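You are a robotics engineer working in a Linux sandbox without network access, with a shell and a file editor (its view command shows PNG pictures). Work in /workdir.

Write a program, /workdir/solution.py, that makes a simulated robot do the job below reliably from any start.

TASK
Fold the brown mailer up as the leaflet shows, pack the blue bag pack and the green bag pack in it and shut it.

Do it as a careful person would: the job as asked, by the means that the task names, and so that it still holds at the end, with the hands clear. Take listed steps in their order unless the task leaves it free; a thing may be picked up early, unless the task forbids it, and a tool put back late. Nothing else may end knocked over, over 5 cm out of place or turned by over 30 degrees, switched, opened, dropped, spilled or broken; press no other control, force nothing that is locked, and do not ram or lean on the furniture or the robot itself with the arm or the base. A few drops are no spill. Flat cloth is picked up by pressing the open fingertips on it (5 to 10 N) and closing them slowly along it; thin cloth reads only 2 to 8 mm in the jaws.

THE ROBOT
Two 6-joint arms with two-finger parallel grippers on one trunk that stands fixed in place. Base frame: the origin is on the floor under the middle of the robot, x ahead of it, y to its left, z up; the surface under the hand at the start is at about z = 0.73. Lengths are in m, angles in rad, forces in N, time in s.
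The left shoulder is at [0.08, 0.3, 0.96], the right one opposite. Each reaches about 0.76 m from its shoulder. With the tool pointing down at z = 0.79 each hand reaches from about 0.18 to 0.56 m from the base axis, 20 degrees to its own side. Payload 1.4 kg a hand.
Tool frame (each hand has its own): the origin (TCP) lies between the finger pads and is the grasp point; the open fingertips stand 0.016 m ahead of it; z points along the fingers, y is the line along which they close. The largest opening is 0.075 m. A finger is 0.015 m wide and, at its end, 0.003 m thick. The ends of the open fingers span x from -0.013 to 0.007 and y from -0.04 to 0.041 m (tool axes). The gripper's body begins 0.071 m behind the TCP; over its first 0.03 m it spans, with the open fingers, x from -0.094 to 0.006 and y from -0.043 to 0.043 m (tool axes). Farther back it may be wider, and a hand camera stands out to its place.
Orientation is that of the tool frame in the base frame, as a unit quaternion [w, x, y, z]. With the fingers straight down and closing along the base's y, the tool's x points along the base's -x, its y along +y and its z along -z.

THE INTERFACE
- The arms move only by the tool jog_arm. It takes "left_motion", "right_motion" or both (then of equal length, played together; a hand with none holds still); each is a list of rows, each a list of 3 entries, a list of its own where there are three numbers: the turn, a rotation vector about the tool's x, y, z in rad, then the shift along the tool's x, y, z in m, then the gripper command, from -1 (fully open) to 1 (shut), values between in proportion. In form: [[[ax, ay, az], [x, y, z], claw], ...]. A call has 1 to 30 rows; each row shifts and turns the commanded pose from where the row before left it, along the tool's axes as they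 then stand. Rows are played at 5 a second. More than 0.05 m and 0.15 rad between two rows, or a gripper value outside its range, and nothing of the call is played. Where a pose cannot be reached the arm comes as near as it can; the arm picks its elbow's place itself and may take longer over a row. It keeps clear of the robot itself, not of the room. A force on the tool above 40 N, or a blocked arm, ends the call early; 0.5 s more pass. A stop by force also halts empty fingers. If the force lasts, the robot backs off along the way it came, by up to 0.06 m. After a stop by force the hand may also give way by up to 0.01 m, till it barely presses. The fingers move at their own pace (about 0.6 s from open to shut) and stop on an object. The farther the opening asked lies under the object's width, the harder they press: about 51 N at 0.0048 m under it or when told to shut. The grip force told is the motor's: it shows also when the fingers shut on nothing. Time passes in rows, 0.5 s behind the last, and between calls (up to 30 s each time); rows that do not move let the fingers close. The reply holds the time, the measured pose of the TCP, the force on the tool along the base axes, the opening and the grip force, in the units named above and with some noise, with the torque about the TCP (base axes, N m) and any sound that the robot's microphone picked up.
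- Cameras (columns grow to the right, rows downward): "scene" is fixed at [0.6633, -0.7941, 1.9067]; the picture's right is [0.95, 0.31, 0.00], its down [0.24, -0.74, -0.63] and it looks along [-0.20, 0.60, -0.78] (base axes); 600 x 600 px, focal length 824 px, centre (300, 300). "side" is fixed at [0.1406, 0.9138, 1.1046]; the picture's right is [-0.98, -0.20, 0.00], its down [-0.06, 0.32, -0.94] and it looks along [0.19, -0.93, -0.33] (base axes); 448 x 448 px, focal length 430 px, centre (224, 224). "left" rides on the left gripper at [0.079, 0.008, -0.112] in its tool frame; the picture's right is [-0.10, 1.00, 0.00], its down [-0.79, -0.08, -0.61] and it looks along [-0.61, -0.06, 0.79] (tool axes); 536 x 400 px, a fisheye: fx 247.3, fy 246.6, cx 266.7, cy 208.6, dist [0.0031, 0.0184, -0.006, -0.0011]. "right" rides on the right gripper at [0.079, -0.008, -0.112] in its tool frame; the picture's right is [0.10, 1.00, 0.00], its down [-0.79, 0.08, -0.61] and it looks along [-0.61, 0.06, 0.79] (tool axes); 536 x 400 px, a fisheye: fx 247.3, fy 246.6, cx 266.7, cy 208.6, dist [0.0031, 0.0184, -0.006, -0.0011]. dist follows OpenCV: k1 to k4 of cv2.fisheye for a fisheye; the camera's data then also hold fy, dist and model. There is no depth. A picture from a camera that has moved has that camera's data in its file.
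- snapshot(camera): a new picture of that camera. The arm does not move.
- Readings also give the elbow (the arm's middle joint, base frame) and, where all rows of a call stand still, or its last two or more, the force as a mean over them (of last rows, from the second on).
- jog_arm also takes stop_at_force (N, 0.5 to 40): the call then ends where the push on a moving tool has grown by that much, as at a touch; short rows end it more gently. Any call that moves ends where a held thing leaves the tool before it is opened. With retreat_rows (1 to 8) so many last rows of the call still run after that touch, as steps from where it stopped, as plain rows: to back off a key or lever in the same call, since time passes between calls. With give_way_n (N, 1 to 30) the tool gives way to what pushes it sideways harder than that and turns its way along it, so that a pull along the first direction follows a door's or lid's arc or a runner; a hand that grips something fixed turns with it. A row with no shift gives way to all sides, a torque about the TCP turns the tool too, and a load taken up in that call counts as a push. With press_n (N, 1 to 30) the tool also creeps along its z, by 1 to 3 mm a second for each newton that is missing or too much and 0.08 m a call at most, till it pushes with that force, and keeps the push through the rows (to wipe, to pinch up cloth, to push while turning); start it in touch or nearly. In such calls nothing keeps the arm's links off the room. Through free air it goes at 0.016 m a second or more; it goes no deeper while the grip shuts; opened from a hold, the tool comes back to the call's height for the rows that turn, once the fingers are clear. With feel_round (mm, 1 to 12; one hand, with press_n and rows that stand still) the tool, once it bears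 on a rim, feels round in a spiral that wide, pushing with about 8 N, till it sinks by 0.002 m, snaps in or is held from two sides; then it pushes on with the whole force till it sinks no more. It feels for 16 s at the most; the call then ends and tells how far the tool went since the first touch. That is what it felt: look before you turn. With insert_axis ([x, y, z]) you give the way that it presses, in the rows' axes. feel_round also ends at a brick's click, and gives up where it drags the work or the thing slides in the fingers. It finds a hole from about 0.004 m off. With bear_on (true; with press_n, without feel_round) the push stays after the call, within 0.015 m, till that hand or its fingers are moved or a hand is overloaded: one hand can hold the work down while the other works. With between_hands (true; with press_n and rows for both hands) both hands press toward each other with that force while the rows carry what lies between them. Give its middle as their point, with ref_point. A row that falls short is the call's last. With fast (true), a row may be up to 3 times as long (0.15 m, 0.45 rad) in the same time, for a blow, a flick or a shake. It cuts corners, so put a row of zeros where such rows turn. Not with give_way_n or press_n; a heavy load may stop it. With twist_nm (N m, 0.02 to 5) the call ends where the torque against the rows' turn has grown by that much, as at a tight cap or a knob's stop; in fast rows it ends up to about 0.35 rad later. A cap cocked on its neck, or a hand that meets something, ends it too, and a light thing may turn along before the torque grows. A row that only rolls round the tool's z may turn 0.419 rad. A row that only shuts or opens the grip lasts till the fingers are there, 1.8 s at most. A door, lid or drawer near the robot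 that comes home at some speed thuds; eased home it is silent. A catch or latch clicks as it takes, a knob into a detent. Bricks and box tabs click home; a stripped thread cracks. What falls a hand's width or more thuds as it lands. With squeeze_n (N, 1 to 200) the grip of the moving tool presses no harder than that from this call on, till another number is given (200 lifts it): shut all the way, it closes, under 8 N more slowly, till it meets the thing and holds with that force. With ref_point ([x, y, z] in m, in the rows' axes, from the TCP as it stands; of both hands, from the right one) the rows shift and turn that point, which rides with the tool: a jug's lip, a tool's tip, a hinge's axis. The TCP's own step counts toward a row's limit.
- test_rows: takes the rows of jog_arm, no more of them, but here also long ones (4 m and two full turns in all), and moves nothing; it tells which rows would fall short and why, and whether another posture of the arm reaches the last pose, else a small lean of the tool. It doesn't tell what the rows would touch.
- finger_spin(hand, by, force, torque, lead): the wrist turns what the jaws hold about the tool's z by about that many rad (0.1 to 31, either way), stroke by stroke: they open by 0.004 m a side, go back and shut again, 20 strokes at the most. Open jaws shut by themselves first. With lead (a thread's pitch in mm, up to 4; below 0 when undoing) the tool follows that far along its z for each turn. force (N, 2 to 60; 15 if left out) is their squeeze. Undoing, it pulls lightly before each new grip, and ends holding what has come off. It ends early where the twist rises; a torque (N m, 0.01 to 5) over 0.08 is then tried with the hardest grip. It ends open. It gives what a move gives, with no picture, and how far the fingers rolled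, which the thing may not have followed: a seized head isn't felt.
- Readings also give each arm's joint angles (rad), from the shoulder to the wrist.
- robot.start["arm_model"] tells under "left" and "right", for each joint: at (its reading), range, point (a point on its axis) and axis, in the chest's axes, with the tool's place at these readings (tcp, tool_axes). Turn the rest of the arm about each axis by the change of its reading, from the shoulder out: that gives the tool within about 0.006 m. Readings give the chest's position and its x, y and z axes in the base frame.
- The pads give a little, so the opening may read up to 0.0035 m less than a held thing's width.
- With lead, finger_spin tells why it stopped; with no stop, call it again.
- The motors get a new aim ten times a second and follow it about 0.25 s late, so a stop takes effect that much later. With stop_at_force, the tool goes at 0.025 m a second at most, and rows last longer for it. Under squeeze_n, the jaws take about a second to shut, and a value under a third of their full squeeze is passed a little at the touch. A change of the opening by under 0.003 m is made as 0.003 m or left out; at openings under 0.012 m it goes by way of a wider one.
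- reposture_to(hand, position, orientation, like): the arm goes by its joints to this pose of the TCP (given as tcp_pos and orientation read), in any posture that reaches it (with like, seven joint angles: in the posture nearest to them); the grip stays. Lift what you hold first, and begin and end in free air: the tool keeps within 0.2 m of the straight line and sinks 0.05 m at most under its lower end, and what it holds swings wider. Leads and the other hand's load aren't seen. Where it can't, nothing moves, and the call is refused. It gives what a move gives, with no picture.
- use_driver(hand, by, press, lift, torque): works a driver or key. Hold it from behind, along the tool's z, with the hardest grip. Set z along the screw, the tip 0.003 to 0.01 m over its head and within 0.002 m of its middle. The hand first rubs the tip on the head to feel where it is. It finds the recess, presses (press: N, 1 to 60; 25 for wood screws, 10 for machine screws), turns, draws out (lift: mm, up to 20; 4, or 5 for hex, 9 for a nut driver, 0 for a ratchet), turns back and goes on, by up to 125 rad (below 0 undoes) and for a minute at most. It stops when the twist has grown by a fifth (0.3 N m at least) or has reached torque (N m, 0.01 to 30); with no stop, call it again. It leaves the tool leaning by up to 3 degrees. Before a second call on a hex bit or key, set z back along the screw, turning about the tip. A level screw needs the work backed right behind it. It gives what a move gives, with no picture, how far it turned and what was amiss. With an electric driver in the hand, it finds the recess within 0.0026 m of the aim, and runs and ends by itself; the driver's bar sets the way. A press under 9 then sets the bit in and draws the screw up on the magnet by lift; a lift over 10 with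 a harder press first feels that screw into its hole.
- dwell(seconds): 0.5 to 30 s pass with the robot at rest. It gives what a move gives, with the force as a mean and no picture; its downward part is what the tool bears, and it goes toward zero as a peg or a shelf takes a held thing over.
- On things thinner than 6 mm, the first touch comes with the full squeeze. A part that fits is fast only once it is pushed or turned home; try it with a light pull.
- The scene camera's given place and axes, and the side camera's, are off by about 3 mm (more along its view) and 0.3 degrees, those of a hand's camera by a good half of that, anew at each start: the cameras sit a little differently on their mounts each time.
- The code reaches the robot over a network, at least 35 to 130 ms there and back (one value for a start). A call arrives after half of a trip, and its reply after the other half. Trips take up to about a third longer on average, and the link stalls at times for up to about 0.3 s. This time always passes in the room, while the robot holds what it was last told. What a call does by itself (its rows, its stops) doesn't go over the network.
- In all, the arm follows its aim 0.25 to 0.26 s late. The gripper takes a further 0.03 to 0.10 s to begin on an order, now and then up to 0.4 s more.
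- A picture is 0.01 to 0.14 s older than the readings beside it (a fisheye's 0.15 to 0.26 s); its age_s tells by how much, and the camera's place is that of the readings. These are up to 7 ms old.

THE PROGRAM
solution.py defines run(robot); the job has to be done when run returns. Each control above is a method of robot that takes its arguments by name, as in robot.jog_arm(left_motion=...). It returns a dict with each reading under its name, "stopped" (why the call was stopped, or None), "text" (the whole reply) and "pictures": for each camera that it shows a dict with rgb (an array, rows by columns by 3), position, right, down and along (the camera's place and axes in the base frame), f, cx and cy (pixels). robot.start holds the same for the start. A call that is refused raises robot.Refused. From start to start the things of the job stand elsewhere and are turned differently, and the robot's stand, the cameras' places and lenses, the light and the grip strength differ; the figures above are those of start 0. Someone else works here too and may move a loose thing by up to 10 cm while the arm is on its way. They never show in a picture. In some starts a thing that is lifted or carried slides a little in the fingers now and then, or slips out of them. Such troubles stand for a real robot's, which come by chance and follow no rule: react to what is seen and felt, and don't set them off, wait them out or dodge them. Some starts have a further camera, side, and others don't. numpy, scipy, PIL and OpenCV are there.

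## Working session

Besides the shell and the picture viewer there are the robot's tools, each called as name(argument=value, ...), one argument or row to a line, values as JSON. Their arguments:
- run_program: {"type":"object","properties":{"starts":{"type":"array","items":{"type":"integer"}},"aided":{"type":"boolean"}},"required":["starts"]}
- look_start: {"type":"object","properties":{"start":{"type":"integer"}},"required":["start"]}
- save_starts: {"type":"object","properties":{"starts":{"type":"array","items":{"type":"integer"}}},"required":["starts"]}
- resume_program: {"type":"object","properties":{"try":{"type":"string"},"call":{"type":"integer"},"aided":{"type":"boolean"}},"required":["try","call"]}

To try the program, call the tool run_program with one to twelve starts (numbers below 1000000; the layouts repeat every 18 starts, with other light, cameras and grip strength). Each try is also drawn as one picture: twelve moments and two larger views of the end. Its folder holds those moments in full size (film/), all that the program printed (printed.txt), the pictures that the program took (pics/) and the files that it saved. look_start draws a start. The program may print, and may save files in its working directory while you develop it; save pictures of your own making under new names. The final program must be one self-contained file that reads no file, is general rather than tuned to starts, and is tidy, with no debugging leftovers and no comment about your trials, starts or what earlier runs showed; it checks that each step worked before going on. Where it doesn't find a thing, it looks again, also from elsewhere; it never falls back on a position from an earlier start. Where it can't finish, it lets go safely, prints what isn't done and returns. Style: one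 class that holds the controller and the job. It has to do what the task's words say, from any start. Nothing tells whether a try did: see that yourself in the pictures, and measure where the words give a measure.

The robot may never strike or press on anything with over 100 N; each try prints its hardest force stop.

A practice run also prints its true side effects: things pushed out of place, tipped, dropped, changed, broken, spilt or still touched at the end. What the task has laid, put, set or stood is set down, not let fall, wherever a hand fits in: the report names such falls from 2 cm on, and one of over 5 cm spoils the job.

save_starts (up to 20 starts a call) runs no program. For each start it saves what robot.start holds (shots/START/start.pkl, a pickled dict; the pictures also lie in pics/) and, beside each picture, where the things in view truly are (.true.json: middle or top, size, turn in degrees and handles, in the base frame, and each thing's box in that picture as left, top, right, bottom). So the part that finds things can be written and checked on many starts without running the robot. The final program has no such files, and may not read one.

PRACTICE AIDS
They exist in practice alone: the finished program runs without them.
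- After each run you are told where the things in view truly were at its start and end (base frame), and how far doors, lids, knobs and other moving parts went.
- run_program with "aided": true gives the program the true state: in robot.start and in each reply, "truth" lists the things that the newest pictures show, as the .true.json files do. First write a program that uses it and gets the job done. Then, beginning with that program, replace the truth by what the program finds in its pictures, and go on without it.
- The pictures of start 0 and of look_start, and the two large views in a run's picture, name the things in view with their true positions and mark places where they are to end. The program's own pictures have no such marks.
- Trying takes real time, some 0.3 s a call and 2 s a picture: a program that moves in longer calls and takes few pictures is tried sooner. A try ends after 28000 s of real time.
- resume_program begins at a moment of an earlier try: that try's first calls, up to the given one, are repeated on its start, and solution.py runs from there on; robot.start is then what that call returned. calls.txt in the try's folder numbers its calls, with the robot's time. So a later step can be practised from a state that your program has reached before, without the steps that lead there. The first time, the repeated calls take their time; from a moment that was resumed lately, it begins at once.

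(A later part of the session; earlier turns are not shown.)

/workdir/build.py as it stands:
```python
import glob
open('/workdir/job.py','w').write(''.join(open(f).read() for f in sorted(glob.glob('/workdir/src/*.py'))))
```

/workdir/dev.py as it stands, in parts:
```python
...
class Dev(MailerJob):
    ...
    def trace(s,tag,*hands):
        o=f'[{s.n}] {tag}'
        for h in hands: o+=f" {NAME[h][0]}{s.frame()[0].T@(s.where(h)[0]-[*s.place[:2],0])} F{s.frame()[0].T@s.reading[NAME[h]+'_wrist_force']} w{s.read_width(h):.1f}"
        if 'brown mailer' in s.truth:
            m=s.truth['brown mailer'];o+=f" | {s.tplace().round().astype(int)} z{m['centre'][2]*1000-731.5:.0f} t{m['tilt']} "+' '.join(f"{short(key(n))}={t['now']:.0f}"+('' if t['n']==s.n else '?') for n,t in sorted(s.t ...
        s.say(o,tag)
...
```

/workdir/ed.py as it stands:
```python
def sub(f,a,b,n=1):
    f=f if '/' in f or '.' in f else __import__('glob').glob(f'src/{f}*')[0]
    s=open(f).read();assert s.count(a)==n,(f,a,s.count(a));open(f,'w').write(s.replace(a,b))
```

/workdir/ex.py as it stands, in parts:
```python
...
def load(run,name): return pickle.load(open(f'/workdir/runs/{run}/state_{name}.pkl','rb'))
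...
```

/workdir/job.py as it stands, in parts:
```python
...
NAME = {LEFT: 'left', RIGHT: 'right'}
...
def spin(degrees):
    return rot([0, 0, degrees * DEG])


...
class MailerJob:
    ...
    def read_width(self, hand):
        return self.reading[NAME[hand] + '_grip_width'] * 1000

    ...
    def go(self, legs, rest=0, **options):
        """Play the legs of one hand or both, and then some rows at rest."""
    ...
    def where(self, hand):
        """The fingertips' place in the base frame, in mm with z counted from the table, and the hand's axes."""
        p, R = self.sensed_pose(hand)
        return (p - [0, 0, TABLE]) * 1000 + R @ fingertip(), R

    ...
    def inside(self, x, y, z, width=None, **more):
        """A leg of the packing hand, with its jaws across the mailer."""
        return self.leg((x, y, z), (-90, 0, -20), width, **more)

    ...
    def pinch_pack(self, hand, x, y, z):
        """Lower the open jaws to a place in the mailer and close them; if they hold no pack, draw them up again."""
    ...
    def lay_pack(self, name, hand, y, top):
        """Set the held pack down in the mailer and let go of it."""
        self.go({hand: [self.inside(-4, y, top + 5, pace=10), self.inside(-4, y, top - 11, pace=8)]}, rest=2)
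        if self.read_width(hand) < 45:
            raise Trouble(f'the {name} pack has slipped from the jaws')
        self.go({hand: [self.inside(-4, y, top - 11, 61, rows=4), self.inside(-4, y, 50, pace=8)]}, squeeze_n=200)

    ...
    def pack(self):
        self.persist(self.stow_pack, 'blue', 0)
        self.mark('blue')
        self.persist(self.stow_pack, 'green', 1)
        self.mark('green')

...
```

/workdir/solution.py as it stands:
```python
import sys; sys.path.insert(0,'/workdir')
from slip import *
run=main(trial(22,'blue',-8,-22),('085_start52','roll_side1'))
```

resume_program(
  try="085_start52",
  call=255,
  aided=true,
)

```text
start 52: the program ran to its end; ended at 1005 s after 155 calls; force stops 0; side effects: pack blue was dropped, not set down; blue bag pack was let fall 6 cm into its place; picture: runs/100_start52/film.png
truly, at the start (base frame, m): brown mailer middle [0.508, -0.143, 0.731], turned 29.0 degrees; blue bag pack middle [0.609, 0.276, 0.738], turned 138.0 degrees; brown mailer inside top [0.506, -0.139, 0.733], turned 29.0 degrees; green bag pack middle [0.58, -0.358, 0.738], turned -87.0 degrees; brown mailer left inner wall middle [0.344, -0.235, 0.731], turned to -0.0 degrees (shut 90.0, open 0.0); brown mailer left front ear middle [0.449, -0.27, 0.731], turned to -0.0 degrees (shut 90.0, open 0.0); brown mailer left wall top middle [0.372, -0.219, 0.731], turned to -0.0 degrees (shut 90.0, open 0.0); brown mailer left outer wall middle [0.401, -0.203, 0.731], turned to -0.0 degrees (shut 90.0, open 0.0); brown mailer tuck flap middle [0.389, 0.07, 0.731], turned to -0.0 degrees (shut 90.0, open 0.0)
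truly, at the end (base frame, m): brown mailer middle [0.541, 0.059, 0.731], turned -36.0 degrees; blue bag pack middle [0.541, 0.055, 0.741], turned 145.0 degrees; brown mailer inside top [0.544, 0.062, 0.733], turned -36.0 degrees; green bag pack middle [0.437, -0.474, 0.738], turned -179.0 degrees; brown mailer left lid wing middle [0.491, 0.166, 0.843], turned to -1.3 degrees (shut 90.0, open 0.0); brown mailer left wall top middle [0.468, 0.112, 0.791], turned to 80.6 degrees (shut 90.0, open 0.0); brown mailer left outer wall middle [0.466, 0.114, 0.761], turned to 89.6 degrees (shut 90.0, open 0.0); brown mailer left inner wall middle [0.471, 0.11, 0.763], turned to 98.7 degrees (shut 90.0, open 0.0); brown mailer tuck flap middle [0.576, 0.107, 0.921], turned to 0.0 degrees (shut 90.0, open 0.0); brown mailer lid middle [0.575, 0.104, 0.843], turned to -1.2 degrees (shut 90.0, open 0.0); brown mailer back wall middle [0.573, 0.103, 0.761], turned to 89.2 degrees (shut 90.0, open 0.0); brown mailer front wall middle [0.509, 0.015, 0.761], turned to 89.3 degrees (shut 90.0, open 0.0)
truly, parts that move: brown mailer left inner wall turns from 90 (shut) to 0 (open) degrees: -0 at the start, -0 to 98.7 on the way, 98.7 at the end; brown mailer left front ear turns from 90 (shut) to 0 (open) degrees: -0 at the start, -0 to -0 on the way, -0 at the end; brown mailer left wall top turns from 90 (shut) to 0 (open) degrees: -0 at the start, -0 to 80.6 on the way, 80.6 at the end; brown mailer left outer wall turns from 90 (shut) to 0 (open) degrees: -0 at the start, -0 to 89.6 on the way, 89.6 at the end; brown mailer tuck flap turns from 90 (shut) to 0 (open) degrees: -0 at the start, -0 to -0 on the way, 0 at the end; brown mailer front wall turns from 90 (shut) to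 0 (open) degrees: 90.4 at the start, 89.1 to 90.4 on the way, 89.3 at the end; brown mailer right inner wall turns from 90 (shut) to 0 (open) degrees: 97.8 at the start, 97.8 to 97.8 on the way, 97.8 at the end; brown mailer right wall top turns from 90 (shut) to 0 (open) degrees: 81.4 at the start, 81.4 to 81.4 on the way, 81.4 at the end
[273] near blue [432.  475.5   0. ] 0.75 err [-4.   5.5 -1. ]
[275] near blue [431.  477.5   0. ] 0.68 err [-5.   7.5 -1. ]
  [284] displaced blue [-20.1  22.6  11. ] yaw 1 tilt 0 
[284] displaced l[-31.6  23.9  23. ] F[ 2.7 -5.6  1.8] w0.0 | [535  54  56] z-0 t0 
  [288] fallen blue [-20.1  22.6  11. ] yaw 1 tilt 0 
MARK fallen 288 t=811.5
Setback: let go on purpose.
[288] WITHDRAW let go on purpose
  [312] pinched blue [-19.7  22.9  11. ] yaw 1 tilt 0 
[312] pinched l[-6.7 88.  68.1] F[-0.8  0.2  1.3] w0.0 | [535  56  55] z-0 t0 
[315] inside blue [504.2  57.6 145.2] 0.85 [-20.1  21.9] err [-0.8  4.6 -0.8]
[317] inside blue [504.2  57.6 145.2] 0.86 [-20.1  21.9] err [-0.8  4.6 -0.8]
  [321] shoved blue [-13.4  13.8  11. ] yaw 1 tilt 0 
[321] shoved l[-4.5  5.7 21.3] F[-1.9  8.7  5.9] w0.0 | [539  56  55] z-0 t0 
[330] inside blue [517.8  58.1 144.9] 0.86 [-13.   14.1] err [-2.2  5.1 -1.1]
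  [334] shoved blue [-7.9  7.9 11. ] yaw 1 tilt 0 
[334] shoved l[-4.3  4.6 21.4] F[-2.1  9.4  5.3] w0.0 | [541  56  55] z-0 t0 
[343] inside blue [527.8  58.1 144.9] 0.86 [-8.7  8. ] err [-2.2  4.1 -1.1]
  [347] shoved blue [-4.5  2.9 11. ] yaw 1 tilt 0 
[347] shoved l[-2.1  2.7 21.7] F[-3.4  9.1  3.9] w0.0 | [541  56  55] z-0 t0 
[356] inside blue [533.9  59.6 145. ] 0.85 [-4.   3.9] err [-2.1  5.6 -1. ]
  [362] shoved blue [-4.8  1.5 11. ] yaw 1 tilt 0 
[362] shoved l[-0.7  6.2 21.2] F[-2.1  9.4  5.6] w0.0 | [542  58  54] z-0 t0 
[371] inside blue [535.8  59.7 144. ] 0.86 [-4.4  1.8] err [-2.2  4.7 -1. ]
  [377] shoved blue [-4.8  1.5 11. ] yaw 0 tilt 0 
[377] shoved l[-2.7  7.2 20.8] F[-3.1  9.2  5.6] w0.0 | [542  59  54] z-0 t0 
[386] inside blue [536.1  62.6 143.5] 0.86 [-3.2  2.6] err [-1.9  6.6 -0.5]
  [391] pinched blue [-3.4  1.3 12. ] yaw 0 tilt 0 
[391] pinched l[-1.5  6.2  8.3] F[-0.7  2.1  3.6] w54.0 | [542  59  54] z-0 t0 
[402] inside blue [538.3  59.4 143.9] 0.86 [-3.8 -1.6] err [-2.7  4.4 -1.1]
  [410] end blue [-3.2 -2.4 11. ] yaw 1 tilt 0
```

```bash
cd /workdir && cat > lg4.py <<'E'
import sys
from dev import *
L=pickle.load(open(f'runs/{sys.argv[1]}/log.pkl','rb'))['log'];a,b=map(int,sys.argv[2:4]);name=(sys.argv[4:] or ['blue'])[0];h=1 if name=='blue' else -1
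for e in L:
    if a<=e['n']<=b and e['kind']!='snap':
        j=MailerJob.__new__(MailerJob);j.__dict__.update(e['st']);j.reading=e['r']
        T=e['truth'];m=T['brown mailer'];pl=np.array([m['centre'][0]*1000,m['centre'][1]*1000,m['yaw']+90]);t=T[name+' bag pack']
        R=j.where(h)[1]
        print(e['n'],'tip',(j.where(h)[0]-[*pl[:2],0])@spin(pl[2]),'own',(j.where(h)[0]-[*j.place[:2],0])@spin(j.place[2]),'y-axis',R[:,1]@spin(pl[2])*57.3,'F',np.array(e['r'][NAME[h]+'_wrist_force'])@spin(pl[2]),'w',round(j.read_width(h),1),'pack',(np.array(t['centre'])*1000-[*pl[:2],730])@spin(pl[2]),t['tilt'],'box',pl,m['tilt'],'lid',T['brown mailer lid']['now'],T['brown mailer front wall']['now'])
E
python lg4.py 100_start52 354 402
```

```text
354 tip [ -3.   87.  123.7] own [ -5.9  83.  123.7] y-axis [57.3 -0.2  0.2] F [-1.1  4.4 -0.7] w 61.2 pack [-4.5  2.9 11. ] 0 box [541.  56.  55.] 0 lid -1.0 90.3
355 tip [-7.5  7.4 89.9] own [-10.4   3.4  89.9] y-axis [57.3  0.4  0.5] F [-0.5  8.4 -1.6] w 61.2 pack [-4.5  2.9 11. ] 0 box [541.  56.  55.] 0 lid -1.0 90.3
357 tip [-1.2  8.3 18.6] own [-1.7  4.6 18.6] y-axis [57.3  0.8  0.6] F [0.2 0.2 4.8] w 67.0 pack [-4.6  2.9 11. ] 0 box [542.  58.  54.] 0 lid -1.3 89.4
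358 tip [ 0.2  7.3 89.8] own [-0.3  3.6 89.8] y-axis [57.3  0.7  0.5] F [-0.8  0.8 -1.7] w 67.3 pack [-5.1  3.7 11. ] 0 box [542.  58.  54.] 0 lid -1.4 89.4
359 tip [-0.2  9.9 21.2] own [-0.7  6.2 21.2] y-axis [57.3  0.7  0.2] F [-2.2  9.4  5.6] w 0.0 pack [-4.8  1.5 11. ] 0 box [542.  58.  54.] 0 lid -1.4 89.4
363 tip [-7.8  2.1 91.4] own [-8.4 -1.4 91.4] y-axis [57.3  1.2  0.3] F [-0.4  1.9 -2.4] w 0.0 pack [-4.8  1.5 11. ] 0 box [542.  58.  54.] 0 lid -1.4 89.4
364 tip [-44.6 206.8 133.1] own [-41.7 203.8 133.1] y-axis [57.3  1.2  0.2] F [ 1.7 -3.5 -0.2] w 0.0 pack [-4.8  1.5 11. ] 0 box [542.  58.  54.] 0 lid -1.4 89.4
365 tip [123.8 377.8 179.5] own [129.6 372.  179.5] y-axis [ 41.9  30.5 -24.3] F [-5.5  0.8 -0.8] w 0.0 pack [-4.8  1.5 11. ] 0 box [542.  58.  54.] 0 lid -1.4 89.4
369 tip [ -3.7  85.8 125.1] own [ -5.8  81.5 125.1] y-axis [57.3 -0.2  0.3] F [-1.2  5.2 -0.9] w 61.2 pack [-4.8  1.5 11. ] 0 box [542.  58.  54.] 0 lid -1.4 89.4
370 tip [-10.8   8.4  91.6] own [-12.9   4.1  91.6] y-axis [57.3  0.5  0.1] F [-0.4  9.4 -0.9] w 61.2 pack [-4.8  1.5 11. ] 0 box [542.  58.  54.] 0 lid -1.4 89.4
372 tip [-0.1  9.6 18.1] own [-1.4  5.9 18.1] y-axis [57.3 -0.2  0.3] F [-0.2  1.7  6. ] w 67.0 pack [-4.8  1.5 11. ] 0 box [542.  59.  54.] 0 lid -1.5 89.3
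373 tip [ 0.6  6.9 92.8] own [-0.7  3.2 92.8] y-axis [57.3 -0.3  0.4] F [-0.8 -2.7 -1.3] w 67.3 pack [-4.   2.1 11. ] 0 box [542.  59.  54.] 0 lid -1.5 89.3
374 tip [-1.4 10.9 20.8] own [-2.7  7.2 20.8] y-axis [57.3 -0.4  0.2] F [-3.1  9.2  5.6] w 0.0 pack [-4.8  1.5 11. ] 0 box [542.  59.  54.] 0 lid -1.5 89.3
378 tip [-8.8 -1.7 91.2] own [-10.1  -5.4  91.2] y-axis [57.3  0.   0.4] F [ 0.8  1.1 -1.6] w 0.0 pack [-4.8  1.5 11. ] 0 box [542.  59.  54.] 0 lid -1.5 89.3
379 tip [-39.2 204.2 134.2] own [-40.5 200.5 134.2] y-axis [57.3  0.2  0.3] F [ 1.6 -3.2 -0.1] w 0.0 pack [-4.8  1.5 11. ] 0 box [542.  59.  54.] 0 lid -1.5 89.3
380 tip [123.7 381.  178.6] own [122.4 377.3 178.6] y-axis [ 41.6  30.7 -24.6] F [-5.1  1.7 -1.5] w 0.0 pack [-4.8  1.5 11. ] 0 box [542.  59.  54.] 0 lid -1.5 89.3
384 tip [ -5.   83.2 128.3] own [ -8.2  78.9 128.3] y-axis [57.3 -0.8  0.3] F [-1.3  5.1 -0.3] w 60.5 pack [-4.8  1.5 11. ] 0 box [542.  59.  54.] 0 lid -1.5 89.3
385 tip [-8.2  6.4 92. ] own [-10.7   2.1  92. ] y-axis [57.3 -0.2  0.3] F [-1.   8.8 -0.7] w 60.5 pack [-4.8  1.5 11. ] 0 box [542.  59.  54.] 0 lid -1.5 89.3
387 tip [ 0.4 10.  15.4] own [-2.3  5.8 15.4] y-axis [57.3 -0.7  0.5] F [-0.2 -0.6  4.5] w 66.3 pack [-4.   2.1 11. ] 0 box [542.  59.  54.] 0 lid -1.8 89.1
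388 tip [ 1.1 10.4  8.3] own [-1.5  6.2  8.3] y-axis [57.3 -0.7  0.3] F [-0.7  2.1  3.6] w 54.0 pack [-3.4  1.3 12. ] 0 box [542.  59.  54.] 0 lid -1.3 89.2
392 tip [ 1.2  7.6 23.7] own [-1.4  3.4 23.7] y-axis [57.3 -0.8  0.3] F [-1.3  1.8 -3.4] w 54.0 pack [-2.2 -0.4 26. ] 0 box [542.  59.  54.] 0 lid -1.3 89.2
393 tip [-0.6  6.4  9.2] own [-3.2  2.1  9.2] y-axis [57.3 -0.8  0.1] F [-0.2  3.2  3. ] w 54.0 pack [-2.4 -1.8 12. ] 0 box [542.  59.  54.] 0 lid -1.3 89.3
394 tip [ 1.6  3.2 52.6] own [-1.6 -0.2 52.6] y-axis [57.3 -0.5  0.2] F [ 0.8  1.1 -1.8] w 61.0 pack [-3.2 -2.4 11. ] 0 box [541.  59.  54.] 0 lid -1.2 89.3
395 tip [-35.8 202.7 134.5] own [-40.8 198.9 134.5] y-axis [57.3 -0.3  0. ] F [ 1.5 -2.6 -0.1] w 61.0 pack [-3.2 -2.4 11. ] 0 box [541.  59.  54.] 0 lid -1.2 89.3
396 tip [123.2 376.9 179.3] own [116.6 374.6 179.3] y-axis [ 41.8  30.7 -24.4] F [-4.9  2.4 -0.9] w 61.0 pack [-3.2 -2.4 11. ] 0 box [541.  59.  54.] 0 lid -1.2 89.3
400 tip [ -3.2  88.4 127.2] own [ -6.   84.4 127.2] y-axis [57.3 -0.4  0.2] F [-1.8  5.4 -0.7] w 61.0 pack [-3.2 -2.4 11. ] 0 box [541.  59.  54.] 0 lid -1.2 89.3
401 tip [-11.4   8.7  90.6] own [-14.    4.7  90.6] y-axis [57.3 -0.   0.2] F [-1.2  9.3 -0.3] w 61.0 pack [-3.2 -2.4 11. ] 0 box [541.  59.  54.] 0 lid -1.2 89.3
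```

```bash
cd /workdir && python - <<'E'
from ed import sub
sub('7','''    def pinch_pack(self, hand, x, y, z):
        """Lower the open jaws to a place in the mailer and close them; if they hold no pack, draw them up again."""
        self.go({hand: [self.inside(x, y, z + 40, 67), self.inside(x, y, z, pace=7)]}, rest=2)
        if self.where(hand)[0][2] < z + 7:
            self.go({hand: self.inside(x, y, z, 0, rows=7)}, squeeze_n=10)
            self.trace('pinched', hand)
            if self.read_width(hand) > 45:
                return True
        self.go({hand: [self.inside(x, y, z + 40), self.inside(x, y, max(z + 40, 90))]}, squeeze_n=200)
        return False
''','''    def pinch_pack(self, hand, x, y, z, width):
        """Lower the open jaws to a place in the mailer, close them, draw them up and tell whether they hold a pack."""
        self.go({hand: [self.inside(x, y, z + 40, width), self.inside(x, y, z, pace=7)]}, rest=1)
        self.go({hand: self.inside(x, y, z, 0, rows=7)}, squeeze_n=10)
        self.trace('pinched', hand)
        self.go({hand: self.inside(x, y, z + 70, pace=12)})
        return self.read_width(hand) > 45
''')
sub('7','''        if self.pinch_pack(hand, -8, 82, 72):
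            self.go({hand: [self.inside(-8, 82, 165, pace=12), self.inside''','''        if self.pinch_pack(hand, -8, 82, 72, 70):
            self.go({hand: [self.inside(-8, 82, 165), self.inside''')
sub('7','''        self.go({hand: self.inside(-10, 0, 90, 61)}, rest=4)
''','''        self.go({hand: self.inside(-10, 0, 90, 61)}, rest=4, squeeze_n=200)
''')
sub('7','''            if abs(x + 2) < 6 and self.pinch_pack(hand, x, y, top - 11):
                self.go({hand: self.inside(x, y, top + 5, pace=8)})
                self.lay_pack(name, hand, 0, top)
                laid = True
            else:
                start, way = np.array([np.clip(x, -22, 8), y, top]), np.array([-3 - x, -y, 0])
                push = 2 * way / (np.linalg.norm(way) + 1) - [0, 0, 4]
                self.go({hand: [self.inside(*start + [0, 0, 45], 0, rows=5), self.inside(*start, pace=7),
                                self.inside(*start, push=(0, 0, -4), rows=3), self.inside(*start + way, push=push, pace=5)]},
                        rest=2)
                self.trace('shoved', hand)
                self.go({hand: [self.inside(*start + way, rows=2), self.inside(-10, 0, 90)]})
''','''            if abs(x + 1) < 5 and self.pinch_pack(hand, x, y, top - 11, 64):
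                self.lay_pack(name, hand, 0, top)
                laid = True
            else:
                self.slide_pack(hand, x, y, top)
''')
sub('7','''    def centre_pack(self, name, hand, top, laid):
        """See that a pack lies in the mailer's middle: slide it there by its top, and lay it anew if it has fallen in."""
''','''    def slide_pack(self, hand, x, y, top):
        """Slide a pack toward the mailer's middle with the shut fingertips on it; it lags behind them."""
        start = np.array([np.clip(x, -22, 8), y, top])
        end = np.clip(start - 1.6 * np.array([x + 1, y, 0]), (-30, -30, top), (10, 30, top))
        push = 2 * (end - start) / (np.linalg.norm(end - start) + 1) - [0, 0, 4]
        self.go({hand: [self.inside(*start + [0, 0, 45], 0, rows=5), self.inside(*start, pace=7),
                        self.inside(*start, push=(0, 0, -4), rows=3), self.inside(*end, push=push, pace=5)]}, rest=2)
        self.trace('shoved', hand)
        self.go({hand: [self.inside(*end, rows=2), self.inside(-10, 0, 90)]})

    def centre_pack(self, name, hand, top, laid):
        """Check that a pack lies in the mailer's middle; else, or if it has fallen in, take it up and lay it anew."""
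''')
import build
E
sed -i "s/trial([^)]*)/trial(22,'blue',0,22)/" solution.py
```

```text
(no output)
```

resume_program(
  try="085_start52",
  call=255,
  aided=true,
)

```text
start 52: the program ran to its end; ended at 1248 s after 299 calls; force stops 0; side effects: pack blue was dropped, not set down; blue bag pack was let fall 6 cm into its place; picture: runs/101_start52/film.png
truly, at the start (base frame, m): brown mailer middle [0.508, -0.143, 0.731], turned 29.0 degrees; blue bag pack middle [0.609, 0.276, 0.738], turned 138.0 degrees; brown mailer inside top [0.506, -0.139, 0.733], turned 29.0 degrees; green bag pack middle [0.58, -0.358, 0.738], turned -87.0 degrees; brown mailer left inner wall middle [0.344, -0.235, 0.731], turned to -0.0 degrees (shut 90.0, open 0.0); brown mailer left front ear middle [0.449, -0.27, 0.731], turned to -0.0 degrees (shut 90.0, open 0.0); brown mailer left wall top middle [0.372, -0.219, 0.731], turned to -0.0 degrees (shut 90.0, open 0.0); brown mailer left outer wall middle [0.401, -0.203, 0.731], turned to -0.0 degrees (shut 90.0, open 0.0); brown mailer tuck flap middle [0.389, 0.07, 0.731], turned to -0.0 degrees (shut 90.0, open 0.0)
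truly, at the end (base frame, m): brown mailer middle [0.543, 0.068, 0.731], turned -38.0 degrees; blue bag pack middle [0.542, 0.064, 0.741], turned 142.0 degrees; brown mailer inside top [0.545, 0.072, 0.733], turned -38.0 degrees; green bag pack middle [0.437, -0.474, 0.738], turned -179.0 degrees; brown mailer left lid wing middle [0.495, 0.177, 0.843], turned to -1.2 degrees (shut 90.0, open 0.0); brown mailer left wall top middle [0.471, 0.123, 0.791], turned to 80.6 degrees (shut 90.0, open 0.0); brown mailer left outer wall middle [0.469, 0.125, 0.761], turned to 89.6 degrees (shut 90.0, open 0.0); brown mailer left inner wall middle [0.474, 0.121, 0.763], turned to 98.6 degrees (shut 90.0, open 0.0); brown mailer tuck flap middle [0.578, 0.115, 0.921], turned to -0.0 degrees (shut 90.0, open 0.0); brown mailer lid middle [0.577, 0.113, 0.843], turned to -0.9 degrees (shut 90.0, open 0.0); brown mailer back wall middle [0.576, 0.112, 0.761], turned to 89.2 degrees (shut 90.0, open 0.0); brown mailer front wall middle [0.51, 0.025, 0.761], turned to 89.5 degrees (shut 90.0, open 0.0)
truly, parts that move: brown mailer left inner wall turns from 90 (shut) to 0 (open) degrees: -0 at the start, -0 to 98.7 on the way, 98.6 at the end; brown mailer left front ear turns from 90 (shut) to 0 (open) degrees: -0 at the start, -0 to -0 on the way, -0 at the end; brown mailer left wall top turns from 90 (shut) to 0 (open) degrees: -0 at the start, -0 to 80.6 on the way, 80.6 at the end; brown mailer left outer wall turns from 90 (shut) to 0 (open) degrees: -0 at the start, -0 to 89.6 on the way, 89.6 at the end; brown mailer tuck flap turns from 90 (shut) to 0 (open) degrees: -0 at the start, -0 to -0 on the way, -0 at the end; brown mailer front wall turns from 90 (shut)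 to 0 (open) degrees: 90.4 at the start, 89.5 to 90.4 on the way, 89.5 at the end; brown mailer right inner wall turns from 90 (shut) to 0 (open) degrees: 97.8 at the start, 97.8 to 97.8 on the way, 97.8 at the end; brown mailer right wall top turns from 90 (shut) to 0 (open) degrees: 81.4 at the start, 81.4 to 81.5 on the way, 81.5 at the end
.8 -0.5]
  [392] pinched blue [ 3.4 -5.  11. ] yaw 0 tilt 0 
[392] pinched l[ 9.  -7.2 21.6] F[-1.3  2.   6.5] w0.0 | [554  84  46] z-0 t0 
  [397] shoved blue [ 2. -5. 11.] yaw 0 tilt 0 
[397] shoved l[ 0.   2.9 22.4] F[ 4.  -7.1  3.4] w0.0 | [554  84  46] z-0 t0 
[406] inside blue [556.9  87.  135.8] 0.87 [ 1.7 -3.2] err [-2.1  5.  -0.2]
  [411] pinched blue [ 5.7 -5.7 11. ] yaw -1 tilt 0 
[411] pinched l[ 8.4 -7.6 21.8] F[ 0.2 -1.5  7. ] w0.0 | [559  89  45] z-0 t0 
  [416] shoved blue [ 2.8 -4.2 11. ] yaw -1 tilt 0 
[416] shoved l[-1.   3.  22.5] F[ 4.1 -7.1  2.8] w0.0 | [559  89  45] z-0 t0 
[425] inside blue [563.6  92.8 134.8] 0.86 [ 3.9 -5.3] err [-0.4  4.8  0.8]
  [430] pinched blue [ 7.9 -7.6 11. ] yaw -1 tilt 0 
[430] pinched l[ 11.1 -10.5  22.1] F[-1.6  1.3  5.7] w0.0 | [564  94  44] z-0 t0 
  [435] shoved blue [ 4.3 -4.2 11. ] yaw -1 tilt 0 
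[435] shoved l[-0.7  4.7 22.6] F[ 4.1 -7.1  3.3] w0.0 | [564  94  44] z-0 t0 
[444] inside blue [568.1  99.2 133.6] 0.86 [ 4.  -3.1] err [-1.9  5.2  0.6]
  [449] pinched blue [ 9.6 -5.7 11. ] yaw -1 tilt 0 
[449] pinched l[12.5 -6.7 22.1] F[-0.6 -0.5  6.1] w0.8 | [572 104  41] z-0 t0 
  [454] shoved blue [ 7.4 -5.1 11. ] yaw -1 tilt 0 
[454] shoved l[ 3.7  0.7 22.2] F[ 5.7 -6.8  4.5] w0.5 | [572 104  41] z-0 t0 
Setback: the blue pack is not seen in the middle of the mailer.
[461] WITHDRAW the blue pack is not seen in the middle of the mailer
  [493] pinched blue [ 7.9 -4.1 11. ] yaw -1 tilt 0 
[493] pinched l[-1.3 87.  67.4] F[-0.9  0.9  2.4] w0.0 | [537  55  54] z-0 t0 
[496] inside blue [542.2  64.6 142.7] 0.85 [ 7.8 -2.4] err [-2.8  5.6 -0.3]
[498] inside blue [543.7  63.1 142.7] 0.85 [ 7.5 -4.5] err [-1.3  4.1 -0.3]
  [502] shoved blue [ 1.8 -2.4 11. ] yaw -1 tilt 0 
[502] shoved l[ 1.7  2.7 23.4] F[ 2.5 -6.3  2.8] w0.0 | [537  56  54] z-0 t0 
[511] inside blue [538.8  60.9 143.7] 0.85 [ 2.5 -2.5] err [-1.2  4.9  0.7]
  [516] pinched blue [ 4.4 -4.2 11. ] yaw -2 tilt 0 
[516] pinched l[12.  -9.7 21.2] F[-1.4  4.6  4.9] w0.0 | [542  65  53] z-0 t0 
  [521] shoved blue [ 2.6 -1.8 11. ] yaw -2 tilt 0 
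[521] shoved l[ 1.7  4.  22.3] F[ 2.5 -6.7  2.4] w0.0 | [542  64  53] z-0 t0 
[530] inside blue [542.   70.9 140.5] 0.86 [ 2.8 -0.4] err [-3.   5.9 -0.5]
  [535] pinched blue [-0.9 -2.  11. ] yaw 0 tilt 0 
[535] pinched l[12.4  1.3  7.5] F[-0.4 -1.3  3.8] w54.2 | [548  72  51] z-0 t0 
[546] inside blue [539.7  68.9 140.7] 0.86 [-3.8 -1.6] err [-2.3  4.9 -1.3]
  [554] end blue [-3.8 -1.7 11. ] yaw 0 tilt 0
```

```bash
cd /workdir; python lg4.py 101_start52 505 546 | cut -c1-230; grep -v "look" runs/101_start52/full.txt | cut -c1-130 | head -40; sed -n 1,110p src/7_lid.py
```

```text
505 tip [137.6 378.2 182.5] own [140.  373.4 182.5] y-axis [ 42.   30.5 -24.3] F [-4.5  1.3 -1.4] w 0.0 pack [ 1.8 -2.4 11. ] 0 box [537.  56.  54.] 0 lid -1.5 90.0
509 tip [  4.9  86.8 123.6] own [  2.   82.9 123.6] y-axis [57.3 -0.5  0.3] F [-1.2  5.6 -0.9] w 60.7 pack [ 1.8 -2.4 11. ] 0 box [537.  56.  54.] 0 lid -1.5 90.0
510 tip [-1.1  5.6 88.7] own [-3.6  1.6 88.7] y-axis [57.3 -0.   0.4] F [-1.   8.3 -0.2] w 60.7 pack [ 1.8 -2.4 11. ] 0 box [537.  56.  54.] 0 lid -1.5 90.0
512 tip [ 3.4  1.6 20.9] own [11.1 -1.1 20.9] y-axis [57.3  0.3  0.1] F [-1.  -2.   9.9] w 63.5 pack [ 2.4 -3.2 12. ] 1 box [542.  65.  53.] 0 lid -1.5 90.0
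513 tip [ 4.4 -7.  21.2] own [12.  -9.7 21.2] y-axis [57.3  0.  -0. ] F [-1.4  4.6  4.9] w 0.0 pack [ 4.4 -4.2 11. ] 0 box [542.  65.  53.] 0 lid -1.4 90.0
517 tip [ 3.7 -0.4 75.5] own [11.4 -3.2 75.5] y-axis [57.3  0.2 -0.4] F [-0.1  0.3 -2.1] w 0.0 pack [ 3.8 -3.4 11. ] 0 box [542.  65.  53.] 0 lid -1.4 90.0
518 tip [-5.3  7.2 22.3] own [ 1.7  4.  22.3] y-axis [57.3  0.7  0.1] F [ 2.6 -6.7  2.4] w 0.0 pack [ 2.6 -1.8 11. ] 0 box [542.  64.  53.] 0 lid -1.4 90.0
522 tip [-12.3  -0.9  89.5] own [-5.4 -4.  89.5] y-axis [57.3  0.8  0.4] F [-0.3  1.1 -2.6] w 0.0 pack [ 2.6 -1.8 11. ] 0 box [542.  64.  53.] 0 lid -1.4 90.0
523 tip [-45.  201.5 131.5] own [-35.6 198.8 131.5] y-axis [57.3  1.1  0.3] F [ 0.2 -3.4  0.6] w 0.0 pack [ 2.6 -1.8 11. ] 0 box [542.  64.  53.] 0 lid -1.4 90.0
524 tip [121.3 378.8 180.6] own [132.9 374.  180.6] y-axis [ 41.3  31.5 -24.1] F [-4.4  1.5 -0.9] w 0.0 pack [ 2.6 -1.8 11. ] 0 box [542.  64.  53.] 0 lid -1.4 90.0
528 tip [  3.8  86.6 122.6] own [  0.3  82.  122.6] y-axis [57.3 -1.   0.2] F [-1.3  5.9 -1.7] w 61.2 pack [ 2.6 -1.8 11. ] 0 box [542.  64.  53.] 0 lid -1.4 90.0
529 tip [-0.2  6.7 88. ] own [-2.9  2.1 88. ] y-axis [57.3 -0.3  0.1] F [-1.4  9.3 -1.5] w 61.2 pack [ 2.6 -1.8 11. ] 0 box [542.  64.  53.] 0 lid -1.4 90.0
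531 tip [ 9.3  4.8 14.4] own [12.3 -0.6 14.4] y-axis [57.3  0.  -0.3] F [-1.2 -0.8  4. ] w 64.0 pack [ 3.3 -2.5 15. ] 4 box [546.  68.  52.] 4 lid -1.9 89.8
532 tip [4.9 5.9 7.5] own [12.4  1.3  7.5] y-axis [57.3  1.  -0.3] F [-0.4 -1.3  3.8] w 54.2 pack [-0.9 -2.  11. ] 0 box [548.  72.  51.] 0 lid -1.5 89.8
536 tip [ 6.   3.1 75.9] own [13.4 -1.6 75.9] y-axis [57.3  0.9 -0.3] F [-0.2  0.9 -3.4] w 54.2 pack [ 0.2 -5.  79. ] 0 box [548.  72.  51.] 0 lid -1.5 89.8
537 tip [-2.1  5.5  7.1] own [1.8 2.2 7.1] y-axis [57.3  0.4  0.1] F [1.2 0.1 2.5] w 54.0 pack [-4.6 -2.3 12. ] 1 box [545.  70.  52.] 0 lid -1.1 89.8
538 tip [ 1.   3.8 46.1] own [ 2.1  0.9 46.1] y-axis [57.3 -0.4  0.2] F [-0.6  0.5 -2.2] w 61.0 pack [-3.8 -1.6 11. ] 0 box [543.  68.  53.] 0 lid -0.8 89.5
539 tip [-29.5 203.7 133. ] own [-30.3 200.5 133. ] y-axis [57.3 -0.8  0.6] F [-0.3 -2.1  0.1] w 61.0 pack [-3.8 -1.6 11. ] 0 box [543.  68.  53.] 0 lid -0.8 89.5
540 tip [118.2 379.3 179.7] own [115.8 377.4 179.7] y-axis [ 41.2  31.6 -24.3] F [-3.7  1.9 -1. ] w 61.0 pack [-3.8 -1.6 11. ] 0 box [543.  68.  53.] 0 lid -0.8 89.5
544 tip [  7.   86.8 120.7] own [  4.   82.1 120.7] y-axis [57.3 -0.3  0.3] F [-1.5  4.9 -0.8] w 61.0 pack [-3.8 -1.6 11. ] 0 box [543.  68.  53.] 0 lid -0.8 89.5
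545 tip [-2.1  6.  88.5] own [-4.5  1.3 88.5] y-axis [57.3  0.9  0.2] F [-1.4  9.8 -0.5] w 61.0 pack [-3.8 -1.7 11. ] 0 box [543.  68.  52.] 0 lid -0.9 89.5
[264] grip front wall l[-55.5  50.   31.5] F[-2.5  3.2  0.8] w2.5 | [430 -10   1] z0 t0 
[273] near blue [433.5 475.5   0. ] 0.76 err [-2.5  5.5 -1. ]
[275] near blue [431.  477.5   0. ] 0.69 err [-5.   7.5 -1. ]
[276] astride l[282.5 314.4   2.3] F[0.4 1.6 2.5] w74.5 | [535  55  56] z-0 t0 
[277] gripped l[282.6 313.5   1.8] F[0.6 0.3 4.6] w54.0 | [535  55  56] z-0 t0 
[284] displaced l[19.4 27.  21.5] F[-3.7  6.7  5.3] w0.0 | [539  63  55] z-0 t0 
MARK fallen 288 t=811.8
[288] WITHDRAW let go on purpose
[312] pinched l[-6.1 87.8 68.2] F[-0.1 -0.6  1.1] w0.0 | [539  63  55] z-0 t0 
[315] inside blue [523.   88.1 144.6] 0.87 [ 7.9 23.4] err [-2.   5.1 -0.4]
[317] inside blue [523.   88.1 144.6] 0.86 [ 7.9 23.4] err [-2.   5.1 -0.4]
[321] shoved l[ -3.  -11.3  21.7] F[ 0.9 10.   7.2] w0.0 | [543  58  55] z-0 t0 
[330] inside blue [540.1  67.  144.5] 0.86 [2.3 2.8] err [-1.9  5.  -0.5]
[335] pinched l[ 3.3 -3.1 22.3] F[-0.7 -0.1  6.6] w0.0 | [545  63  53] z-0 t0 
[340] shoved l[-2.4  4.2 21.1] F[0.3 8.8 4.3] w0.0 | [545  63  53] z-0 t0 
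[349] inside blue [543.2  68.1 143.1] 0.86 [ 0.7 -0.1] err [-2.8  4.1  0.1]
[354] pinched l[ 5.  -6.1 22.4] F[0.2 0.8 6.6] w0.0 | [546  68  51] z-0 t0 
[359] shoved l[ 1.6  2.2 23.1] F[ 3.7 -1.4  5.2] w0.0 | [546  68  51] z-0 t0 
[368] inside blue [547.9  74.6 140.7] 0.86 [ 3.8 -1.4] err [-2.1  4.6 -0.3]
[373] pinched l[ 7.9 -7.6 22.2] F[ 0.2 -1.8  6.8] w0.0 | [550  74  50] z-0 t0 
[378] shoved l[-2.4  0.7 23.3] F[ 3.  -5.7  2.7] w0.0 | [550  74  50] z-0 t0 
[387] inside blue [550.9  78.8 139.5] 0.86 [ 1.7 -1.2] err [-2.1  4.8 -0.5]
[392] pinched l[ 9.  -7.2 21.6] F[-1.3  2.   6.5] w0.0 | [554  84  46] z-0 t0 
[397] shoved l[ 0.   2.9 22.4] F[ 4.  -7.1  3.4] w0.0 | [554  84  46] z-0 t0 
[406] inside blue [556.9  87.  135.8] 0.87 [ 1.7 -3.2] err [-2.1  5.  -0.2]
[411] pinched l[ 8.4 -7.6 21.8] F[ 0.2 -1.5  7. ] w0.0 | [559  89  45] z-0 t0 
[416] shoved l[-1.   3.  22.5] F[ 4.1 -7.1  2.8] w0.0 | [559  89  45] z-0 t0 
[425] inside blue [563.6  92.8 134.8] 0.86 [ 3.9 -5.3] err [-0.4  4.8  0.8]
[430] pinched l[ 11.1 -10.5  22.1] F[-1.6  1.3  5.7] w0.0 | [564  94  44] z-0 t0 
[435] shoved l[-0.7  4.7 22.6] F[ 4.1 -7.1  3.3] w0.0 | [564  94  44] z-0 t0 
[444] inside blue [568.1  99.2 133.6] 0.86 [ 4.  -3.1] err [-1.9  5.2  0.6]
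[449] pinched l[12.5 -6.7 22.1] F[-0.6 -0.5  6.1] w0.8 | [572 104  41] z-0 t0 
[454] shoved l[ 3.7  0.7 22.2] F[ 5.7 -6.8  4.5] w0.5 | [572 104  41] z-0 t0 
[461] WITHDRAW the blue pack is not seen in the middle of the mailer
[480] grip front wall l[-51.4  51.6  32.5] F[-1.   2.6  1.2] w2.5 | [578 115  36] z0 t0 
[493] pinched l[-1.3 87.  67.4] F[-0.9  0.9  2.4] w0.0 | [537  55  54] z-0 t0 
[496] inside blue [542.2  64.6 142.7] 0.85 [ 7.8 -2.4] err [-2.8  5.6 -0.3]
[498] inside blue [543.7  63.1 142.7] 0.85 [ 7.5 -4.5] err [-1.3  4.1 -0.3]
[502] shoved l[ 1.7  2.7 23.4] F[ 2.5 -6.3  2.8] w0.0 | [537  56  54] z-0 t0 
[511] inside blue [538.8  60.9 143.7] 0.85 [ 2.5 -2.5] err [-1.2  4.9  0.7]

    # ------------------------------------------------------------- packing and lid

    def inside(self, x, y, z, width=None, **more):
        """A leg of the packing hand, with its jaws across the mailer."""
        return self.leg((x, y, z), (-90, 0, -20), width, **more)

    def face_packer(self, name):
        """Stand the mailer for the hand on a pack's side, so far out that the way round the lid stays over the table."""
        hand, out = LEFT if self.packs[name][1] > 0 else RIGHT, np.clip(self.limit - 700, 0, 95)
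        self.turn_box(hand, 40 + out / 6, 50 + out / 20, 440 + out)
        self.mirror = hand
        return hand

    def reach_in(self, hand):
        self.go({hand: [dict(self.inside(-40, 200, 130, 61), swing=True), self.inside(-8, 82, 125)]})

    def reach_out(self, hand):
        self.go({hand: self.inside(-40, 200, 130)})
        self.look()

    def locate_pack(self, name, hand, top):
        """X and Y of a pack that lies flat in the mailer, or None."""
        self.go({hand: self.inside(-10, 0, 90, 61)}, rest=4, squeeze_n=200)
        place, score = self.search_pack(name, self.picture(NAME[hand]), self.place + [0, 0, 90], top)
        offset = (self.frame()[0].T @ [*(place - self.place)[:2], 0])[:2]
        self.report('inside', name, place, score, offset)
        return offset if score > 0.55 and (np.abs(offset) < (35, 45)).all() else None

    def pinch_pack(self, hand, x, y, z, width):
        """Lower the open jaws to a place in the mailer, close them, draw them up and tell whether they hold a pack."""
        self.go({hand: [self.inside(x, y, z + 40, width), self.inside(x, y, z, pace=7)]}, rest=1)
        self.go({hand: self.inside(x, y, z, 0, rows=7)}, squeeze_n=10)
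        self.trace('pinched', hand)
        self.go({hand: self.inside(x, y, z + 70, pace=12)})
        return self.read_width(hand) > 45

    def lay_pack(self, name, hand, y, top):
        """Set the held pack down in the mailer and let go of it."""
        self.go({hand: [self.inside(-4, y, top + 5, pace=10), self.inside(-4, y, top - 11, pace=8)]}, rest=2)
        if self.read_width(hand) < 45:
            raise Trouble(f'the {name} pack has slipped from the jaws')
        self.go({hand: [self.inside(-4, y, top - 11, 61, rows=4), self.inside(-4, y, 50, pace=8)]}, squeeze_n=200)

    def clear_rim(self, hand):
        """Feel for a pack that leans on the side wall, and lay it flat on the table."""
        if self.pinch_pack(hand, -8, 82, 72, 70):
            self.go({hand: [self.inside(-8, 82, 165), self.inside(-8, 220, 165), self.inside(60, 230, 100),
                            self.inside(200, 260, 8, pace=8)]}, rest=2)
            self.trace('cleared', hand)
            self.go({hand: [self.inside(200, 260, 8, 75, rows=4), self.inside(200, 260, 130)]}, squeeze_n=200)
            self.reach_in(hand)

    def slide_pack(self, hand, x, y, top):
        """Slide a pack toward the mailer's middle with the shut fingertips on it; it lags behind them."""
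        start = np.array([np.clip(x, -22, 8), y, top])
        end = np.clip(start - 1.6 * np.array([x + 1, y, 0]), (-30, -30, top), (10, 30, top))
        push = 2 * (end - start) / (np.linalg.norm(end - start) + 1) - [0, 0, 4]
        self.go({hand: [self.inside(*start + [0, 0, 45], 0, rows=5), self.inside(*start, pace=7),
                        self.inside(*start, push=(0, 0, -4), rows=3), self.inside(*end, push=push, pace=5)]}, rest=2)
        self.trace('shoved', hand)
        self.go({hand: [self.inside(*end, rows=2), self.inside(-10, 0, 90)]})

    def centre_pack(self, name, hand, top, laid):
        """Check that a pack lies in the mailer's middle; else, or if it has fallen in, take it up and lay it anew."""
        for _ in range(8):
            offset = self.locate_pack(name, hand, top)
            if offset is None:
                break
            x, y = offset
            if laid and abs(x) < 11 and abs(y) < 8:
                return self.reach_out(hand)
            if abs(x + 1) < 5 and self.pinch_pack(hand, x, y, top - 11, 64):
                self.lay_pack(name, hand, 0, top)
                laid = True
            else:
                self.slide_pack(hand, x, y, top)
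            self.reach_out(hand)
            self.reach_in(hand)
        raise Trouble(f'the {name} pack is not seen in the middle of the mailer')

    def stow_pack(self, name, level):
        """Lay a pack lengthwise in the middle of the mailer, on `level` packs that are in it already."""
        top, hand = 20 + 17 * level, self.face_packer(name)
        if self.attempt:
            self.reach_in(hand)
            self.clear_rim(hand)
            if self.locate_pack(name, hand, top) is not None:
                return self.centre_pack(name, hand, top, laid=False)
            self.reach_out(hand)
            self.turn_box(hand, -70, 0)
            self.move_pack_aside(name, hand)
            self.park(LEFT, RIGHT)
            hand = self.face_packer(name)
        point, turn, middle = self.grip_pack(name, hand, self.packs[name])
        self.go({hand: [self.spot(point + [0, 0, 20], turn), self.inside(150, 230, 40),
                        self.inside(-8, 210, 80), self.inside(-8, middle, 80)]})
        self.trace('above', hand)
        if self.read_width(hand) < 45:
            raise Trouble(f'the {name} pack has slipped from the jaws')
        self.lay_pack(name, hand, middle, top)
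        self.centre_pack(name, hand, top, laid=True)

    def panel_point(self, name, point, **folds):
        R, t = panel_poses({**self.angle, **folds})[name]
        return R @ point + t

    def fold_wing(self, hand):
        """Sweep a wing forward with one finger, then squeeze it toward the lid with the other behind.
```

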